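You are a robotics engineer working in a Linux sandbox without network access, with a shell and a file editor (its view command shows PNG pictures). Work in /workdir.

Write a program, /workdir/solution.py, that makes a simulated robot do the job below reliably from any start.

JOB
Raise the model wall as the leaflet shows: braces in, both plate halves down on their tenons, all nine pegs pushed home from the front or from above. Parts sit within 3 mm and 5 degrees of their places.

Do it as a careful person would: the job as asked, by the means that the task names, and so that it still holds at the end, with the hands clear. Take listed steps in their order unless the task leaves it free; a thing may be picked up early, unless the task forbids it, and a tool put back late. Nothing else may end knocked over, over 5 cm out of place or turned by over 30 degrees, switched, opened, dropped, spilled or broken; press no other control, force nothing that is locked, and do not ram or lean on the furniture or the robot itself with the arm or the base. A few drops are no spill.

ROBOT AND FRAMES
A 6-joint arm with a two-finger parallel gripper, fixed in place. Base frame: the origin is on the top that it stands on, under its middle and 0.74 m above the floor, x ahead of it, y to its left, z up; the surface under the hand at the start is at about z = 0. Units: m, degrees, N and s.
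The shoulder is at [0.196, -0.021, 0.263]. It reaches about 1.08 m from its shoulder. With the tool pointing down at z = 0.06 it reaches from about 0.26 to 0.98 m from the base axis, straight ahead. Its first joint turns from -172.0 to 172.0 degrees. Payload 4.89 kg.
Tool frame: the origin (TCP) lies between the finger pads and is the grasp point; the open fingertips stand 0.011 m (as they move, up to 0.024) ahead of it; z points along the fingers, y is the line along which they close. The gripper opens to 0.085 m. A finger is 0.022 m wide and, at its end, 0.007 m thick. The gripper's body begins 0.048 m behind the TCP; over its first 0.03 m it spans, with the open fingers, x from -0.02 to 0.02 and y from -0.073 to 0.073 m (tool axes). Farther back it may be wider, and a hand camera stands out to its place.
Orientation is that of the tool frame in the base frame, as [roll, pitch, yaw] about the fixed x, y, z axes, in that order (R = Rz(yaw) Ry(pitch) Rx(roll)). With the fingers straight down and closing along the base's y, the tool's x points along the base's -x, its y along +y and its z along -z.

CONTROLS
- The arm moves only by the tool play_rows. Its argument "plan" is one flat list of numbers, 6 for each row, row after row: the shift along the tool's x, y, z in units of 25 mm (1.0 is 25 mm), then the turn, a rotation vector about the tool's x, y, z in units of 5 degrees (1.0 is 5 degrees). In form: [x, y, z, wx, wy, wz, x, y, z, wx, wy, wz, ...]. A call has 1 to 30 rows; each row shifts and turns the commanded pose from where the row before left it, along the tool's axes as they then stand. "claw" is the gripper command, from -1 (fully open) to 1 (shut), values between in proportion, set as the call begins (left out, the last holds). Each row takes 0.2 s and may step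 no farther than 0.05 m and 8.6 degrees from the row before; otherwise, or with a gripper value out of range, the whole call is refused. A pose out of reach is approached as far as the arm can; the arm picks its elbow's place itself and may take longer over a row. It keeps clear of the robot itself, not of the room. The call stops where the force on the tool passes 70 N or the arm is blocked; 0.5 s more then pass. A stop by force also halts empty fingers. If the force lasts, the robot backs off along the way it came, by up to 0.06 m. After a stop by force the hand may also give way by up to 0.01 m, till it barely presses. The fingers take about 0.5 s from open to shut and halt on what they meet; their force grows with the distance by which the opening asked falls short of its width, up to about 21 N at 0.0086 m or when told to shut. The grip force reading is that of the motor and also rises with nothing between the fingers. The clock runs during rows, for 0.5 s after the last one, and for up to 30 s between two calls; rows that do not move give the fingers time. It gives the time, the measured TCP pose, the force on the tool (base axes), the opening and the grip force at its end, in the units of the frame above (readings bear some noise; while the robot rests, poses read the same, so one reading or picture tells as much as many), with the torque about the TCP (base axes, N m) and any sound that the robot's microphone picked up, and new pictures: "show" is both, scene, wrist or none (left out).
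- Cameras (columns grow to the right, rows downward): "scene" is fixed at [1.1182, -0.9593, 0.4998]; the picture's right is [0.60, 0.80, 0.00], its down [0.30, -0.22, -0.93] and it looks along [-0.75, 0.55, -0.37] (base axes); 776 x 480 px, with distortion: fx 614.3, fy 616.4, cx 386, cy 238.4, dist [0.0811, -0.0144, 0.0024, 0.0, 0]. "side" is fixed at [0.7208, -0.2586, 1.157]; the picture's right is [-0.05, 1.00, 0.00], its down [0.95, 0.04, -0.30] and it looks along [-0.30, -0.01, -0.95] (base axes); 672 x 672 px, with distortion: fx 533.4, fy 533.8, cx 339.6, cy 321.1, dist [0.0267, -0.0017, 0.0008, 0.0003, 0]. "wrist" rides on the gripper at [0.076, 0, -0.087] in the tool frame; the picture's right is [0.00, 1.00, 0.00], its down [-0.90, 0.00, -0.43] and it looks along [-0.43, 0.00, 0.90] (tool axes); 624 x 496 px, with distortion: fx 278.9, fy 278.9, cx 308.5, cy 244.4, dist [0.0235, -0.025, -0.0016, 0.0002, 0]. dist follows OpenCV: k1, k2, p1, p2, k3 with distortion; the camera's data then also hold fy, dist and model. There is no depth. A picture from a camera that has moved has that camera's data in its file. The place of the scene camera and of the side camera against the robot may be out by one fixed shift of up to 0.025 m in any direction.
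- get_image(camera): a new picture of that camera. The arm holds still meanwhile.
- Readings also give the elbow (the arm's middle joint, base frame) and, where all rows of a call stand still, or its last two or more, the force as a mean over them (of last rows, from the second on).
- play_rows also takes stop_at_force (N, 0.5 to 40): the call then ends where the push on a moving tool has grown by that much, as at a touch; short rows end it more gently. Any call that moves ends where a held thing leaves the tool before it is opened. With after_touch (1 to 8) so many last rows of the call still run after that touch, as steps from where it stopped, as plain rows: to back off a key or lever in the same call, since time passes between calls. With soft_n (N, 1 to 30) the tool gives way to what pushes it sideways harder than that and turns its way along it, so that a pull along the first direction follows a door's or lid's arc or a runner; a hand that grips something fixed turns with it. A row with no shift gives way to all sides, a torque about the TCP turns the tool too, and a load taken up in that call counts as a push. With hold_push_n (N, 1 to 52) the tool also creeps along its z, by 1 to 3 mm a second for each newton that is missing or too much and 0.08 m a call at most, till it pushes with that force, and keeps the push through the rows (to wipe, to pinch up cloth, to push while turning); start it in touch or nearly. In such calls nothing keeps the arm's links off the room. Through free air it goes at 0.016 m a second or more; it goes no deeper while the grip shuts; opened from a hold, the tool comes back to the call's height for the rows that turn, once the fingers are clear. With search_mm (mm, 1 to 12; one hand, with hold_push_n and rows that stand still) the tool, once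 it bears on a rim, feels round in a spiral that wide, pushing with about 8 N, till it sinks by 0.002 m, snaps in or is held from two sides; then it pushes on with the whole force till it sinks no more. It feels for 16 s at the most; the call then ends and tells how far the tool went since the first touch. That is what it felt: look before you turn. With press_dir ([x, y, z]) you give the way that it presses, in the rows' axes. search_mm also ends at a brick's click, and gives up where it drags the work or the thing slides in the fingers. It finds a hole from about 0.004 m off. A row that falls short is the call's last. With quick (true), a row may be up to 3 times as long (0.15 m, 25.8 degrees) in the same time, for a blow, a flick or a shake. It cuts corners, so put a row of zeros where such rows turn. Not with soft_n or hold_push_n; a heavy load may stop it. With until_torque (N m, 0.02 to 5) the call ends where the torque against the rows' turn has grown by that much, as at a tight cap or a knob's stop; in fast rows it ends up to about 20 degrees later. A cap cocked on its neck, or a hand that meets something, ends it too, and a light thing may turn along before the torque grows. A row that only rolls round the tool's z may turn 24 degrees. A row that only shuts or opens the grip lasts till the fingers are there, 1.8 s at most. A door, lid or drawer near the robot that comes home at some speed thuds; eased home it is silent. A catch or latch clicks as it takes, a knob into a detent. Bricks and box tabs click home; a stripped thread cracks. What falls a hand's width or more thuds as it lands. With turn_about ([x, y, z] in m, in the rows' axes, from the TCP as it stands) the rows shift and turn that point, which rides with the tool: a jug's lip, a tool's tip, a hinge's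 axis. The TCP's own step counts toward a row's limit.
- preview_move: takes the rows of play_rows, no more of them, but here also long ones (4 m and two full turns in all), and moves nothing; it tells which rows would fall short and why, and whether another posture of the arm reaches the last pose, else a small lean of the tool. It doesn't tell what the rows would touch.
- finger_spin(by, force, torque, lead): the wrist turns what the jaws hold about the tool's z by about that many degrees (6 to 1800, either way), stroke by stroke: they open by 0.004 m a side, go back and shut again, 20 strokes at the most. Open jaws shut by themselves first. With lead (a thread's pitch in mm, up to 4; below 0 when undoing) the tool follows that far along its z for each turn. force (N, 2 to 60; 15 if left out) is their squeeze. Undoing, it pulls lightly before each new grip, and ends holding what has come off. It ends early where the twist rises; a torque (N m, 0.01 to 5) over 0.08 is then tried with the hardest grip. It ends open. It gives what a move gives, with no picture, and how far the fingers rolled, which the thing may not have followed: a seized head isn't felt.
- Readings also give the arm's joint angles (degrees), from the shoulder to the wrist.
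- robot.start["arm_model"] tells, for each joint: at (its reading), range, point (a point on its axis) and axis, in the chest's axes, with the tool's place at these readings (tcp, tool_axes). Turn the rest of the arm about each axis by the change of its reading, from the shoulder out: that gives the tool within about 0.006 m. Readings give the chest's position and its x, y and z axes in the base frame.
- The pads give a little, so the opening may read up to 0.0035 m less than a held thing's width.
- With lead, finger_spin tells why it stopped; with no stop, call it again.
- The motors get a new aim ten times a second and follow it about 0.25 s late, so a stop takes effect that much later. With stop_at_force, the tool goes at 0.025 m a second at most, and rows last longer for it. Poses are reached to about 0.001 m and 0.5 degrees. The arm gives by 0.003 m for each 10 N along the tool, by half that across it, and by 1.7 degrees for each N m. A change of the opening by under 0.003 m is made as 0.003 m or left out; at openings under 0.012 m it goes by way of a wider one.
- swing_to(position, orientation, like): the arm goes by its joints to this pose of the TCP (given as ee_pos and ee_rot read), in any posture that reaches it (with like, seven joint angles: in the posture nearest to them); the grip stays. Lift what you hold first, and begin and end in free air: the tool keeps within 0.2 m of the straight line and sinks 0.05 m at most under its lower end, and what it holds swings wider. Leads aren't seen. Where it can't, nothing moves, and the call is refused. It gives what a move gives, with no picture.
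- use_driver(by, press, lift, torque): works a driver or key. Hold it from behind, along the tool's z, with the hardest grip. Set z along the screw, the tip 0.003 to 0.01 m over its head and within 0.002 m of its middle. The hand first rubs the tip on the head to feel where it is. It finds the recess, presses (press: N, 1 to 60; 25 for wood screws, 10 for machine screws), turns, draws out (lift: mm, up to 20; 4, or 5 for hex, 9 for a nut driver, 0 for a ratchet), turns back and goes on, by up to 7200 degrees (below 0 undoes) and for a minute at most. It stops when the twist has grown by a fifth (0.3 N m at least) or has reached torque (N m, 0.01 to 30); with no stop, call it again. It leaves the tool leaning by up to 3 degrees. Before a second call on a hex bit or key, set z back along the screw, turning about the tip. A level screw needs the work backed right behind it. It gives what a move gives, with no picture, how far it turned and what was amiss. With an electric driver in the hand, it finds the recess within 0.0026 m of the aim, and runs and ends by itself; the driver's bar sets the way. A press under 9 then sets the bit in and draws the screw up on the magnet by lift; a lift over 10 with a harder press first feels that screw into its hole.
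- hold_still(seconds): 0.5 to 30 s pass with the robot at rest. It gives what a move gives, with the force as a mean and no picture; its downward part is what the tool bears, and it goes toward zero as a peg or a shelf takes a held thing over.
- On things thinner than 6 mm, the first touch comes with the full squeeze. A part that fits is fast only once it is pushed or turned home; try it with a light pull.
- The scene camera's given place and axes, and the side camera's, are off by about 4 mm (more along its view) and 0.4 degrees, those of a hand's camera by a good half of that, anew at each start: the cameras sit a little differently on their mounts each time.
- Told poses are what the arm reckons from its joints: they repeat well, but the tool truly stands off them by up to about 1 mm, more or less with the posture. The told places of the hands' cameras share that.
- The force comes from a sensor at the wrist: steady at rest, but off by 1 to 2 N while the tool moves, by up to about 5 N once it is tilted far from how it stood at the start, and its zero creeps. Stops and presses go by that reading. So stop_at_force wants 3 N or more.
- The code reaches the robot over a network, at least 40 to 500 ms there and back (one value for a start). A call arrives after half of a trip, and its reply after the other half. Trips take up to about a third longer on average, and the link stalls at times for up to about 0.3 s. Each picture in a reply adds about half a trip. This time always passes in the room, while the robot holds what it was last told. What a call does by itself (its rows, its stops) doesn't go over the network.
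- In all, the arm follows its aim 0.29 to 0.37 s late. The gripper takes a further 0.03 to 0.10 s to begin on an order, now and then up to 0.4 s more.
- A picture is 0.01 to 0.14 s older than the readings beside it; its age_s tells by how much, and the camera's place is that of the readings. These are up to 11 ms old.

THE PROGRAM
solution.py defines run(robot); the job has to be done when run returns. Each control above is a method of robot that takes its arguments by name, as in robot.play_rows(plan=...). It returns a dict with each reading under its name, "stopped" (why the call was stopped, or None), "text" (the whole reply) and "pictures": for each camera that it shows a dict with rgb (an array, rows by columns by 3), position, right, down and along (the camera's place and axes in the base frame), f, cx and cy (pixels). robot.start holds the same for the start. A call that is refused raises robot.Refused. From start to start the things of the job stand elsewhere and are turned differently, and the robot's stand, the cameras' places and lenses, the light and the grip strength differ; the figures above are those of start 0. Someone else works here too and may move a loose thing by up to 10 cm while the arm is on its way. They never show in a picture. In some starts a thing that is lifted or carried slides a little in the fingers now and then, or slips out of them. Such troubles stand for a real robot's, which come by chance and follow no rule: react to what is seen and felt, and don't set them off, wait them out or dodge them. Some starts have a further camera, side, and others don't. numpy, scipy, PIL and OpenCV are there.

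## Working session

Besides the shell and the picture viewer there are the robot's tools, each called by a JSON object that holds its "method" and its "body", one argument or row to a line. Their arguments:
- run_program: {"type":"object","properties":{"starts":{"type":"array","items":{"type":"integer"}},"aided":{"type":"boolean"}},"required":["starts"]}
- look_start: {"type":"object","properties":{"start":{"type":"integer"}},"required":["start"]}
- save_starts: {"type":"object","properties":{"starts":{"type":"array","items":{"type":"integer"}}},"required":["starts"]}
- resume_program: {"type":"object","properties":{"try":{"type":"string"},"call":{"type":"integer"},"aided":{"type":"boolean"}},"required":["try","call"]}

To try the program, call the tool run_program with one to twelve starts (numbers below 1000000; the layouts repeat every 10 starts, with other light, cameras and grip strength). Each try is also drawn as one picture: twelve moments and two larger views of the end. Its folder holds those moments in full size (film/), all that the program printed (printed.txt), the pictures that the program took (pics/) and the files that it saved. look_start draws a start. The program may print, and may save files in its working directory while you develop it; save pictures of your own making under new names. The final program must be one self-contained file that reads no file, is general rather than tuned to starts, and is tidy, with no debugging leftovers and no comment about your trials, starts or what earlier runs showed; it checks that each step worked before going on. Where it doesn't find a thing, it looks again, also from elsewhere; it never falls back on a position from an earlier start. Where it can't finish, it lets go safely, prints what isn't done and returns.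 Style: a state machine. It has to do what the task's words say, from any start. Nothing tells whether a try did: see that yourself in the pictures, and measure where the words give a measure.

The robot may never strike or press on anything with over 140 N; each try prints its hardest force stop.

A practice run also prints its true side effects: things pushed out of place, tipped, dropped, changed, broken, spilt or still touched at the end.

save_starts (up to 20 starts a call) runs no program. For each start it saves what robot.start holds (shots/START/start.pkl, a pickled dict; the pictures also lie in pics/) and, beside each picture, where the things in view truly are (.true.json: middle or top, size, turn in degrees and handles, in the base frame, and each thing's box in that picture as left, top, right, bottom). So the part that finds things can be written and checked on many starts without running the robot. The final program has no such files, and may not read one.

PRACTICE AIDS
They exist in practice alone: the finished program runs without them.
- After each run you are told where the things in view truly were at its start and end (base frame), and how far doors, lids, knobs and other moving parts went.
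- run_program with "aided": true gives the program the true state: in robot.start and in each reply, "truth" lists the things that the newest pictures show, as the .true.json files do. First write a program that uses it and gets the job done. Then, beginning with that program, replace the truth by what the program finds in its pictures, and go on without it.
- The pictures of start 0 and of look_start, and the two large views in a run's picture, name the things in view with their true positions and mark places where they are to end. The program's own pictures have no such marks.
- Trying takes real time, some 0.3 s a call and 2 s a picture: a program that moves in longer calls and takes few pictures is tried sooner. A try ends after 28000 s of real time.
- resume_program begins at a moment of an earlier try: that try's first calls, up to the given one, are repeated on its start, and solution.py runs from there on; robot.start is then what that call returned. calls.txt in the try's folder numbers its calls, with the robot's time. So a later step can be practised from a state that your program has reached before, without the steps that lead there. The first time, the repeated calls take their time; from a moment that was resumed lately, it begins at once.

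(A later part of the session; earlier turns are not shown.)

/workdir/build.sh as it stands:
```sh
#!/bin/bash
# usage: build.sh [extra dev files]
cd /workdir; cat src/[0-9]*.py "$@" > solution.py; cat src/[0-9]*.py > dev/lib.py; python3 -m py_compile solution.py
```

{"method": "run_program", "body": {
  "starts": [70,71,72,73,74,75,76,77,78,79]
}}

```text
start 70: the program ran to its end; ended at 1347 s after 751 calls; force stops 0; side effects: none; picture: runs/033_start70/film.png
truly, at the start (base frame, m): model post middle [0.494, -0.444, 0.02], turned 77.0 degrees; model post middle [0.378, -0.414, 0.02], turned 82.0 degrees; model post middle [0.486, -0.189, 0.02], turned 109.0 degrees; knee brace middle [0.399, -0.215, 0.009], turned 92.0 degrees; knee brace middle [0.379, -0.029, 0.009], turned 77.0 degrees; knee brace middle [0.466, -0.003, 0.009], turned 70.0 degrees; knee brace middle [0.457, 0.142, 0.009], turned 98.0 degrees; lower plate half middle [0.303, -0.624, 0.024], turned -176.0 degrees; upper plate half middle [0.31, -0.766, 0.024], turned 165.0 degrees; headed peg middle [0.282, 0.13, 0.037], turned 94.0 degrees; headed peg middle [0.242, 0.127, 0.037], turned 94.0 degrees; headed peg middle [0.202, 0.125, 0.037], turned 94.0 degrees; headed peg middle [0.28, 0.17, 0.037], turned 94.0 degrees; headed peg middle [0.24, 0.167, 0.037], turned 94.0 degrees; headed peg middle [0.2, 0.165, 0.037], turned 94.0 degrees; headed peg middle [0.277, 0.21, 0.037], turned 94.0 degrees
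truly, at the end (base frame, m): model post middle [0.27, -0.475, 0.114], turned -90.0 degrees; model post middle [0.27, -0.26, 0.114], turned 90.0 degrees; model post middle [0.27, -0.025, 0.114], turned -90.0 degrees; knee brace middle [0.269, -0.072, 0.161], turned -90.0 degrees; knee brace middle [0.27, -0.213, 0.161], turned -90.0 degrees; knee brace middle [0.269, -0.307, 0.161], turned -90.0 degrees; knee brace middle [0.27, -0.428, 0.161], turned -90.0 degrees; lower plate half middle [0.269, -0.359, 0.212], turned 90.0 degrees; upper plate half middle [0.269, -0.152, 0.212], turned 90.0 degrees; headed peg middle [0.279, -0.395, 0.198], turned -90.0 degrees; headed peg middle [0.279, -0.18, 0.198], turned -90.0 degrees; headed peg middle [0.278, -0.025, 0.198], turned -90.0 degrees; headed peg middle [0.27, -0.227, 0.223], turned 30.0 degrees; headed peg middle [0.279, -0.341, 0.198], turned -90.0 degrees; headed peg middle [0.279, -0.106, 0.198], turned -90.0 degrees; headed peg middle [0.27, -0.294, 0.223], turned 0.0 degrees
The wall is raised and pegged.
## 751 calls, 2243 s real, 99 s cpu, 1346 s robot

start 71: the program ran to its end; ended at 1586 s after 818 calls; force stops 0; side effects: none; picture: runs/033_start71/film.png
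truly, at the start (base frame, m): model post middle [0.527, -0.424, 0.02], turned 91.0 degrees; model post middle [0.439, -0.399, 0.02], turned 83.0 degrees; model post middle [0.544, -0.187, 0.02], turned 86.0 degrees; knee brace middle [0.422, -0.207, 0.009], turned 101.0 degrees; knee brace middle [0.433, -0.062, 0.009], turned 116.0 degrees; knee brace middle [0.539, 0.041, 0.009], turned 80.0 degrees; knee brace middle [0.428, 0.138, 0.009], turned 97.0 degrees; lower plate half middle [0.323, -0.602, 0.024], turned 171.0 degrees; upper plate half middle [0.394, -0.71, 0.024], turned 178.0 degrees; headed peg middle [0.31, 0.12, 0.037], turned 65.0 degrees; headed peg middle [0.274, 0.137, 0.037], turned 65.0 degrees; headed peg middle [0.237, 0.154, 0.037], turned 65.0 degrees; headed peg middle [0.327, 0.156, 0.037], turned 65.0 degrees; headed peg middle [0.29, 0.173, 0.037], turned 65.0 degrees; headed peg middle [0.254, 0.19, 0.037], turned 65.0 degrees; headed peg middle [0.344, 0.192, 0.037], turned 65.0 degrees
truly, at the end (base frame, m): model post middle [0.32, -0.025, 0.114], turned 89.0 degrees; model post middle [0.32, -0.26, 0.114], turned 90.0 degrees; model post middle [0.32, -0.475, 0.114], turned -90.0 degrees; knee brace middle [0.32, -0.072, 0.161], turned -90.0 degrees; knee brace middle [0.319, -0.307, 0.161], turned -90.0 degrees; knee brace middle [0.32, -0.428, 0.161], turned -90.0 degrees; knee brace middle [0.319, -0.213, 0.161], turned -90.0 degrees; lower plate half middle [0.319, -0.358, 0.212], turned 90.0 degrees; upper plate half middle [0.32, -0.151, 0.212], turned 90.0 degrees; headed peg middle [0.329, -0.179, 0.198], turned -149.0 degrees; headed peg middle [0.329, -0.105, 0.198], turned -84.0 degrees; headed peg middle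 [0.33, -0.025, 0.198], turned -88.0 degrees; headed peg middle [0.329, -0.394, 0.198], turned 88.0 degrees; headed peg middle [0.329, -0.34, 0.198], turned -90.0 degrees; headed peg middle [0.328, -0.26, 0.198], turned -90.0 degrees; headed peg middle [0.32, -0.293, 0.223], turned -59.0 degrees
Setback in approach: the part has been moved
##   [brace 2] call 145, 8 s and 232 mm into the state, tool [ 53 -98  88]
The wall is raised and pegged.
## 818 calls, 2481 s real, 109 s cpu, 1586 s robot

start 72: the program ran to its end; ended at 1594 s after 879 calls; force stops 0; side effects: none; picture: runs/033_start72/film.png
truly, at the start (base frame, m): model post middle [0.539, -0.421, 0.02], turned 100.0 degrees; model post middle [0.441, -0.407, 0.02], turned 86.0 degrees; model post middle [0.544, -0.183, 0.02], turned 80.0 degrees; knee brace middle [0.451, -0.196, 0.009], turned 82.0 degrees; knee brace middle [0.405, -0.041, 0.009], turned 91.0 degrees; knee brace middle [0.532, 0.025, 0.009], turned 93.0 degrees; knee brace middle [0.416, 0.18, 0.009], turned 85.0 degrees; lower plate half middle [0.327, -0.591, 0.024], turned 11.0 degrees; upper plate half middle [0.296, -0.744, 0.024], turned -156.0 degrees; headed peg middle [0.354, 0.107, 0.037], turned 88.0 degrees; headed peg middle [0.314, 0.108, 0.037], turned 88.0 degrees; headed peg middle [0.274, 0.11, 0.037], turned 88.0 degrees; headed peg middle [0.355, 0.147, 0.037], turned 88.0 degrees; headed peg middle [0.315, 0.148, 0.037], turned 88.0 degrees; headed peg middle [0.275, 0.15, 0.037], turned 88.0 degrees; headed peg middle [0.356, 0.187, 0.037], turned 88.0 degrees
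truly, at the end (base frame, m): model post middle [0.32, -0.025, 0.114], turned 90.0 degrees; model post middle [0.32, -0.26, 0.114], turned 90.0 degrees; model post middle [0.32, -0.475, 0.114], turned -90.0 degrees; knee brace middle [0.32, -0.307, 0.161], turned -90.0 degrees; knee brace middle [0.319, -0.213, 0.161], turned -90.0 degrees; knee brace middle [0.319, -0.428, 0.161], turned -90.0 degrees; knee brace middle [0.32, -0.072, 0.161], turned -90.0 degrees; lower plate half middle [0.319, -0.358, 0.212], turned 90.0 degrees; upper plate half middle [0.32, -0.151, 0.212], turned 90.0 degrees; headed peg middle [0.329, -0.394, 0.198], turned 90.0 degrees; headed peg middle [0.328, -0.259, 0.198], turned -128.0 degrees; headed peg middle [0.329, -0.105, 0.198], turned -90.0 degrees; headed peg middle [0.319, -0.225, 0.223], turned -60.0 degrees; headed peg middle [0.329, -0.34, 0.198], turned -90.0 degrees; headed peg middle [0.329, -0.179, 0.198], turned -90.0 degrees; headed peg middle [0.32, -0.293, 0.223], turned 1.0 degrees
Setback in approach: the part has been moved
##   [the middle post] call 53, 8 s and 316 mm into the state, tool [ -91 -125   75]
Setback in carry: the part slipped out of the fingers
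##   [brace 3] call 190, 5 s and 76 mm into the state, tool [145 -93  96]
Setback in carry: the part slipped out of the fingers
##   [peg 7] call 630, 6 s and 257 mm into the state, tool [ 277 -143  176]
The wall is raised and pegged.
## 879 calls, 2494 s real, 155 s cpu, 1594 s robot

start 73: the program ran to its end; ended at 1614 s after 883 calls; force stops 0; side effects: none; picture: runs/033_start73/film.png
truly, at the start (base frame, m): model post middle [0.517, -0.415, 0.02], turned 89.0 degrees; model post middle [0.423, -0.407, 0.02], turned 92.0 degrees; model post middle [0.552, -0.202, 0.02], turned 94.0 degrees; knee brace middle [0.421, -0.21, 0.009], turned 93.0 degrees; knee brace middle [0.415, -0.018, 0.009], turned 100.0 degrees; knee brace middle [0.507, 0.023, 0.009], turned 104.0 degrees; knee brace middle [0.39, 0.146, 0.009], turned 65.0 degrees; lower plate half middle [0.409, -0.583, 0.024], turned -176.0 degrees; upper plate half middle [0.431, -0.697, 0.024], turned -15.0 degrees; headed peg middle [0.307, 0.118, 0.037], turned 93.0 degrees; headed peg middle [0.267, 0.116, 0.037], turned 93.0 degrees; headed peg middle [0.227, 0.115, 0.037], turned 93.0 degrees; headed peg middle [0.305, 0.158, 0.037], turned 93.0 degrees; headed peg middle [0.265, 0.156, 0.037], turned 93.0 degrees; headed peg middle [0.225, 0.155, 0.037], turned 93.0 degrees; headed peg middle [0.303, 0.198, 0.037], turned 93.0 degrees
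truly, at the end (base frame, m): model post middle [0.32, -0.475, 0.114], turned -90.0 degrees; model post middle [0.32, -0.025, 0.114], turned 90.0 degrees; model post middle [0.32, -0.26, 0.114], turned 90.0 degrees; knee brace middle [0.319, -0.307, 0.161], turned -90.0 degrees; knee brace middle [0.319, -0.213, 0.161], turned -90.0 degrees; knee brace middle [0.32, -0.427, 0.161], turned -90.0 degrees; knee brace middle [0.32, -0.072, 0.161], turned -90.0 degrees; lower plate half middle [0.319, -0.358, 0.212], turned 90.0 degrees; upper plate half middle [0.319, -0.151, 0.212], turned 90.0 degrees; headed peg middle [0.328, -0.024, 0.198], turned 90.0 degrees; headed peg middle [0.328, -0.259, 0.198], turned -116.0 degrees; headed peg middle [0.328, -0.105, 0.198], turned -19.0 degrees; headed peg middle [0.319, -0.225, 0.223], turned 59.0 degrees; headed peg middle [0.329, -0.394, 0.198], turned -90.0 degrees; headed peg middle [0.328, -0.179, 0.198], turned -90.0 degrees; headed peg middle [0.319, -0.293, 0.223], turned 31.0 degrees
Setback in approach: the part has been moved
##   [the middle post] call 53, 8 s and 358 mm into the state, tool [-100 -197   75]
Setback in carry: the part slipped out of the fingers
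##   [peg 4] call 505, 7 s and 221 mm into the state, tool [370 -96 331]
The wall is raised and pegged.
## 883 calls, 2544 s real, 117 s cpu, 1614 s robot

start 74: the program ran to its end; ended at 1484 s after 871 calls; force stops 0; side effects: none; picture: runs/033_start74/film.png
truly, at the start (base frame, m): model post middle [0.678, 0.052, 0.02], turned 139.0 degrees; model post middle [0.598, 0.002, 0.02], turned 138.0 degrees; model post middle [0.527, 0.225, 0.02], turned 155.0 degrees; knee brace middle [0.458, 0.126, 0.009], turned 133.0 degrees; knee brace middle [0.332, 0.29, 0.009], turned 152.0 degrees; knee brace middle [0.362, 0.365, 0.009], turned 129.0 degrees; knee brace middle [0.218, 0.462, 0.009], turned 98.0 degrees; lower plate half middle [0.687, -0.157, 0.024], turned 43.0 degrees; upper plate half middle [0.736, -0.27, 0.024], turned -150.0 degrees; headed peg middle [0.156, 0.322, 0.037], turned 107.0 degrees; headed peg middle [0.118, 0.31, 0.037], turned 107.0 degrees; headed peg middle [0.08, 0.298, 0.037], turned 107.0 degrees; headed peg middle [0.144, 0.36, 0.037], turned 107.0 degrees; headed peg middle [0.106, 0.348, 0.037], turned 107.0 degrees; headed peg middle [0.068, 0.336, 0.037], turned 107.0 degrees; headed peg middle [0.132, 0.399, 0.037], turned 107.0 degrees
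truly, at the end (base frame, m): model post middle [0.562, -0.11, 0.114], turned -45.0 degrees; model post middle [0.41, 0.042, 0.114], turned -45.0 degrees; model post middle [0.244, 0.208, 0.114], turned 135.0 degrees; knee brace middle [0.277, 0.175, 0.161], turned -45.0 degrees; knee brace middle [0.376, 0.075, 0.161], turned -45.0 degrees; knee brace middle [0.443, 0.009, 0.161], turned -45.0 degrees; knee brace middle [0.528, -0.077, 0.161], turned -45.0 degrees; lower plate half middle [0.479, -0.028, 0.212], turned 135.0 degrees; upper plate half middle [0.333, 0.119, 0.212], turned 135.0 degrees; headed peg middle [0.416, 0.048, 0.198], turned -45.0 degrees; headed peg middle [0.36, 0.106, 0.198], turned 121.0 degrees; headed peg middle [0.308, 0.158, 0.198], turned -42.0 degrees; headed peg middle [0.473, -0.009, 0.198], turned -37.0 degrees; headed peg middle [0.25, 0.215, 0.198], turned -45.0 degrees; headed peg middle [0.511, -0.047, 0.198], turned -45.0 degrees; headed peg middle [0.434, 0.018, 0.223], turned -44.0 degrees
Setback in approach: the part has been moved
##   [the right post] call 91, 14 s and 210 mm into the state, tool [ 100 -192   75]
Setback in carry: the part slipped out of the fingers
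##   [peg 4] call 473, 5 s and 285 mm into the state, tool [ 197 -152  198]
The wall is raised and pegged.
## 871 calls, 2445 s real, 118 s cpu, 1484 s robot

start 75: the program ran to its end; ended at 3475 s after 1367 calls; force stops 0; side effects: none; picture: runs/033_start75/film.png
truly, at the start (base frame, m): model post middle [0.609, 0.162, 0.02], turned 134.0 degrees; model post middle [0.546, 0.054, 0.02], turned 121.0 degrees; model post middle [0.456, 0.326, 0.02], turned 132.0 degrees; knee brace middle [0.437, 0.222, 0.009], turned -54.0 degrees; knee brace middle [0.323, 0.322, 0.009], turned 127.0 degrees; knee brace middle [0.313, 0.477, 0.009], turned 145.0 degrees; knee brace middle [0.143, 0.457, 0.009], turned 150.0 degrees; lower plate half middle [0.606, -0.138, 0.024], turned -134.0 degrees; upper plate half middle [0.699, -0.221, 0.024], turned 52.0 degrees; headed peg middle [0.083, 0.339, 0.037], turned 146.0 degrees; headed peg middle [0.06, 0.306, 0.037], turned 146.0 degrees; headed peg middle [0.038, 0.272, 0.037], turned 146.0 degrees; headed peg middle [0.05, 0.361, 0.037], turned 146.0 degrees; headed peg middle [0.027, 0.328, 0.037], turned 146.0 degrees; headed peg middle [0.005, 0.295, 0.037], turned 146.0 degrees; headed peg middle [0.016, 0.384, 0.037], turned 146.0 degrees
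truly, at the end (base frame, m): model post middle [0.55, 0.184, 0.022], turned 15.0 degrees; model post middle [0.34, 0.113, 0.114], turned -47.0 degrees; model post middle [0.173, 0.279, 0.114], turned -45.0 degrees; knee brace middle [0.207, 0.245, 0.161], turned -45.0 degrees; knee brace middle [0.308, 0.149, 0.161], turned -49.0 degrees; knee brace middle [0.508, 0.123, 0.018], turned 59.0 degrees; knee brace middle [0.372, 0.078, 0.161], turned -47.0 degrees; lower plate half middle [0.606, -0.138, 0.024], turned -134.0 degrees; upper plate half middle [0.699, -0.221, 0.024], turned 52.0 degrees; headed peg middle [0.083, 0.339, 0.037], turned 146.0 degrees; headed peg middle [0.06, 0.306, 0.037], turned 146.0 degrees; headed peg middle [0.038, 0.272, 0.037], turned 146.0 degrees; headed peg middle [0.05, 0.361, 0.037], turned 146.0 degrees; headed peg middle [0.027, 0.328, 0.037], turned 146.0 degrees; headed peg middle [0.005, 0.295, 0.037], turned 146.0 degrees; headed peg middle [0.016, 0.384, 0.037], turned 146.0 degrees
ate, tool [-147  -16  165]
Setback in shove: no part for brace 1 can be taken
##   [brace 1] call 338, 0 s and 0 mm into the state, tool [536 108 197]
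Setback in shove: no part for brace 1 can be taken
##   [brace 1] call 413, 0 s and 0 mm into the state, tool [527 110 199]
Setback in shove: no part for brace 1 can be taken
##   [brace 1] call 464, 0 s and 0 mm into the state, tool [505 116 204]
Setback in shove: no part for brace 1 can be taken
##   [brace 1] call 515, 0 s and 0 mm into the state, tool [505 123 204]
Setback in shove: no part for brace 1 can be taken
##   [brace 1] call 569, 0 s and 0 mm into the state, tool [480 100 204]
Setback in shove: no part for brace 1 can be taken
##   [brace 1] call 623, 0 s and 0 mm into the state, tool [456  83 199]
Setback in shove: no part for brace 1 can be taken
##   [brace 1] call 673, 0 s and 0 mm into the state, tool [540 102 196]
Setback in shove: no part for brace 1 can be taken
##   [brace 1] call 723, 0 s and 0 mm into the state, tool [517 121 202]
Setback in shove: no part for brace 1 can be taken
##   [brace 1] call 774, 0 s and 0 mm into the state, tool [544  85 191]
Setback in shove: no part for brace 1 can be taken
##   [brace 1] call 832, 0 s and 0 mm into the state, tool [612 -68 133]
Setback in shove: no part for the left post can be taken
##   [the left post] call 956, 0 s and 0 mm into the state, tool [506 126 206]
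Setback in shove: no part for the left post can be taken
##   [the left post] call 1010, 0 s and 0 mm into the state, tool [478  60 196]
Setback in grasp: the fingers met something
##   [the left post] call 1077, 4 s and 54 mm into the state, tool [-178 -199   50]
Setback in grasp: the fingers met something
##   [the left post] call 1103, 4 s and 57 mm into the state, tool [-184 -206   47]
Setback in grasp: the fingers met something
##   [the left post] call 1129, 4 s and 56 mm into the state, tool [-161 -180   50]
Setback in grasp: the fingers met something
##   [the left post] call 1239, 3 s and 41 mm into the state, tool [-125 -186   52]
Setback in grasp: the fingers met something
##   [the left post] call 1257, 3 s and 41 mm into the state, tool [-118 -188   53]
Setback in grasp: the fingers met something
##   [the left post] call 1279, 3 s and 40 mm into the state, tool [-116 -191   53]
Not done: the left post, brace 1, the lower plate half, the upper plate half, peg 1, peg 2, peg 3, peg 4, peg 5, peg 6, peg 7, peg 8, peg 9
## 1367 calls, 3536 s real, 871 s cpu, 3475 s robot

start 76: the program ran to its end; ended at 1377 s after 803 calls; force stops 0; side effects: none; picture: runs/033_start76/film.png
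truly, at the start (base frame, m): model post middle [0.531, -0.43, 0.02], turned 82.0 degrees; model post middle [0.457, -0.427, 0.02], turned 89.0 degrees; model post middle [0.518, -0.203, 0.02], turned 81.0 degrees; knee brace middle [0.427, -0.216, 0.009], turned 82.0 degrees; knee brace middle [0.431, -0.064, 0.009], turned 92.0 degrees; knee brace middle [0.529, 0.034, 0.009], turned 72.0 degrees; knee brace middle [0.435, 0.155, 0.009], turned 107.0 degrees; lower plate half middle [0.424, -0.594, 0.024], turned 180.0 degrees; upper plate half middle [0.404, -0.715, 0.024], turned -21.0 degrees; headed peg middle [0.315, 0.118, 0.037], turned 98.0 degrees; headed peg middle [0.275, 0.112, 0.037], turned 98.0 degrees; headed peg middle [0.236, 0.106, 0.037], turned 98.0 degrees; headed peg middle [0.309, 0.157, 0.037], turned 98.0 degrees; headed peg middle [0.269, 0.151, 0.037], turned 98.0 degrees; headed peg middle [0.23, 0.146, 0.037], turned 98.0 degrees; headed peg middle [0.303, 0.197, 0.037], turned 98.0 degrees
truly, at the end (base frame, m): model post middle [0.32, -0.025, 0.114], turned -91.0 degrees; model post middle [0.32, -0.26, 0.114], turned 90.0 degrees; model post middle [0.32, -0.475, 0.114], turned -90.0 degrees; knee brace middle [0.32, -0.213, 0.161], turned -90.0 degrees; knee brace middle [0.32, -0.307, 0.161], turned -90.0 degrees; knee brace middle [0.32, -0.428, 0.161], turned -90.0 degrees; knee brace middle [0.32, -0.072, 0.161], turned -90.0 degrees; lower plate half middle [0.319, -0.359, 0.212], turned 90.0 degrees; upper plate half middle [0.32, -0.152, 0.212], turned 90.0 degrees; headed peg middle [0.329, -0.475, 0.198], turned 26.0 degrees; headed peg middle [0.329, -0.18, 0.198], turned -90.0 degrees; headed peg middle [0.329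, -0.025, 0.198], turned -90.0 degrees; headed peg middle [0.32, -0.226, 0.223], turned 59.0 degrees; headed peg middle [0.329, -0.341, 0.198], turned 99.0 degrees; headed peg middle [0.329, -0.106, 0.198], turned -89.0 degrees; headed peg middle [0.32, -0.293, 0.223], turned -149.0 degrees
Setback in lift: the part slipped out of the fingers
##   [the right post] call 27, 2 s and 47 mm into the state, tool [-164 -212   77]
The wall is raised and pegged.
## 803 calls, 2267 s real, 112 s cpu, 1377 s robot

start 77: the program ran to its end; ended at 1437 s after 790 calls; force stops 0; side effects: none; picture: runs/033_start77/film.png
truly, at the start (base frame, m): model post middle [0.523, -0.41, 0.02], turned 91.0 degrees; model post middle [0.442, -0.391, 0.02], turned 98.0 degrees; model post middle [0.542, -0.195, 0.02], turned 86.0 degrees; knee brace middle [0.43, -0.219, 0.009], turned 137.0 degrees; knee brace middle [0.457, -0.075, 0.009], turned 79.0 degrees; knee brace middle [0.533, 0.003, 0.009], turned 84.0 degrees; knee brace middle [0.462, 0.172, 0.009], turned 120.0 degrees; lower plate half middle [0.353, -0.587, 0.024], turned -6.0 degrees; upper plate half middle [0.406, -0.74, 0.024], turned 178.0 degrees; headed peg middle [0.297, 0.126, 0.037], turned 95.0 degrees; headed peg middle [0.257, 0.122, 0.037], turned 95.0 degrees; headed peg middle [0.217, 0.119, 0.037], turned 95.0 degrees; headed peg middle [0.293, 0.166, 0.037], turned 95.0 degrees; headed peg middle [0.253, 0.162, 0.037], turned 95.0 degrees; headed peg middle [0.214, 0.159, 0.037], turned 95.0 degrees; headed peg middle [0.29, 0.205, 0.037], turned 95.0 degrees
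truly, at the end (base frame, m): model post middle [0.32, -0.26, 0.114], turned 90.0 degrees; model post middle [0.32, -0.475, 0.114], turned -90.0 degrees; model post middle [0.32, -0.025, 0.114], turned 89.0 degrees; knee brace middle [0.32, -0.072, 0.161], turned -90.0 degrees; knee brace middle [0.32, -0.213, 0.161], turned -90.0 degrees; knee brace middle [0.32, -0.428, 0.161], turned -90.0 degrees; knee brace middle [0.32, -0.307, 0.161], turned -90.0 degrees; lower plate half middle [0.319, -0.359, 0.212], turned 90.0 degrees; upper plate half middle [0.32, -0.152, 0.212], turned 90.0 degrees; headed peg middle [0.329, -0.395, 0.198], turned -90.0 degrees; headed peg middle [0.33, -0.18, 0.198], turned -90.0 degrees; headed peg middle [0.329, -0.025, 0.198], turned -91.0 degrees; headed peg middle [0.32, -0.226, 0.223], turned 30.0 degrees; headed peg middle [0.328, -0.341, 0.198], turned -90.0 degrees; headed peg middle [0.329, -0.106, 0.198], turned -90.0 degrees; headed peg middle [0.32, -0.294, 0.223], turned -59.0 degrees
Setback in lift: the part slipped out of the fingers
##   [the middle post] call 93, 3 s and 51 mm into the state, tool [-127 -203   87]
Setback in carry: the part slipped out of the fingers
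##   [the middle post] call 109, 2 s and 54 mm into the state, tool [-153 -183  139]
The wall is raised and pegged.
## 790 calls, 2342 s real, 111 s cpu, 1437 s robot

start 78: the program ran to its end; ended at 1344 s after 844 calls; force stops 0; side effects: none; picture: runs/033_start78/film.png
truly, at the start (base frame, m): model post middle [0.66, 0.082, 0.02], turned 123.0 degrees; model post middle [0.598, 0.007, 0.02], turned 129.0 degrees; model post middle [0.505, 0.237, 0.02], turned 150.0 degrees; knee brace middle [0.436, 0.148, 0.009], turned 129.0 degrees; knee brace middle [0.318, 0.259, 0.009], turned 131.0 degrees; knee brace middle [0.352, 0.377, 0.009], turned 151.0 degrees; knee brace middle [0.188, 0.444, 0.009], turned 132.0 degrees; lower plate half middle [0.712, -0.098, 0.024], turned -132.0 degrees; upper plate half middle [0.777, -0.229, 0.024], turned -150.0 degrees; headed peg middle [0.166, 0.34, 0.037], turned 127.0 degrees; headed peg middle [0.134, 0.317, 0.037], turned 127.0 degrees; headed peg middle [0.102, 0.293, 0.037], turned 127.0 degrees; headed peg middle [0.142, 0.372, 0.037], turned 127.0 degrees; headed peg middle [0.11, 0.349, 0.037], turned 127.0 degrees; headed peg middle [0.078, 0.325, 0.037], turned 127.0 degrees; headed peg middle [0.118, 0.405, 0.037], turned 127.0 degrees
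truly, at the end (base frame, m): model post middle [0.41, 0.042, 0.114], turned -45.0 degrees; model post middle [0.562, -0.11, 0.114], turned -45.0 degrees; model post middle [0.244, 0.208, 0.114], turned 135.0 degrees; knee brace middle [0.444, 0.009, 0.161], turned -45.0 degrees; knee brace middle [0.277, 0.175, 0.161], turned -45.0 degrees; knee brace middle [0.529, -0.077, 0.161], turned -45.0 degrees; knee brace middle [0.377, 0.075, 0.161], turned -45.0 degrees; lower plate half middle [0.48, -0.028, 0.212], turned 135.0 degrees; upper plate half middle [0.333, 0.119, 0.212], turned 135.0 degrees; headed peg middle [0.474, -0.008, 0.198], turned -35.0 degrees; headed peg middle [0.308, 0.158, 0.198], turned -38.0 degrees; headed peg middle [0.251, 0.215, 0.198], turned -43.0 degrees; headed peg middle [0.569, -0.103, 0.198], turned -45.0 degrees; headed peg middle [0.416, 0.048, 0.198], turned -45.0 degrees; headed peg middle [0.36, 0.106, 0.198], turned 135.0 degrees; headed peg middle [0.434, 0.018, 0.223], turned 136.0 degrees
The wall is raised and pegged.
## 844 calls, 2276 s real, 100 s cpu, 1344 s robot

start 79: the program ran to its end; ended at 1411 s after 784 calls; force stops 0; side effects: none; picture: runs/033_start79/film.png
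truly, at the start (base frame, m): model post middle [0.531, -0.414, 0.02], turned 79.0 degrees; model post middle [0.442, -0.469, 0.02], turned 90.0 degrees; model post middle [0.528, -0.18, 0.02], turned 90.0 degrees; knee brace middle [0.442, -0.227, 0.009], turned 119.0 degrees; knee brace middle [0.408, -0.034, 0.009], turned 94.0 degrees; knee brace middle [0.549, 0.002, 0.009], turned 106.0 degrees; knee brace middle [0.441, 0.164, 0.009], turned 89.0 degrees; lower plate half middle [0.344, -0.615, 0.024], turned 179.0 degrees; upper plate half middle [0.332, -0.736, 0.024], turned -23.0 degrees; headed peg middle [0.33, 0.104, 0.037], turned 85.0 degrees; headed peg middle [0.29, 0.107, 0.037], turned 85.0 degrees; headed peg middle [0.25, 0.11, 0.037], turned 85.0 degrees; headed peg middle [0.333, 0.144, 0.037], turned 85.0 degrees; headed peg middle [0.294, 0.147, 0.037], turned 85.0 degrees; headed peg middle [0.254, 0.15, 0.037], turned 85.0 degrees; headed peg middle [0.337, 0.184, 0.037], turned 85.0 degrees
truly, at the end (base frame, m): model post middle [0.32, -0.475, 0.114], turned -90.0 degrees; model post middle [0.32, -0.025, 0.114], turned 89.0 degrees; model post middle [0.32, -0.26, 0.114], turned 90.0 degrees; knee brace middle [0.32, -0.213, 0.161], turned -90.0 degrees; knee brace middle [0.32, -0.072, 0.161], turned -90.0 degrees; knee brace middle [0.319, -0.428, 0.161], turned -90.0 degrees; knee brace middle [0.32, -0.307, 0.161], turned -90.0 degrees; lower plate half middle [0.319, -0.359, 0.212], turned 90.0 degrees; upper plate half middle [0.32, -0.152, 0.212], turned 90.0 degrees; headed peg middle [0.329, -0.395, 0.198], turned -90.0 degrees; headed peg middle [0.329, -0.18, 0.198], turned -101.0 degrees; headed peg middle [0.33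, -0.025, 0.198], turned -91.0 degrees; headed peg middle [0.32, -0.226, 0.223], turned 0.0 degrees; headed peg middle [0.329, -0.341, 0.198], turned -90.0 degrees; headed peg middle [0.33, -0.106, 0.198], turned -90.0 degrees; headed peg middle [0.32, -0.294, 0.223], turned 31.0 degrees
Setback in approach: the part has been moved
##   [the right post] call 24, 29 s and 472 mm into the state, tool [-100 -221   74]
The wall is raised and pegged.
## 784 calls, 2381 s real, 108 s cpu, 1411 s robot
```

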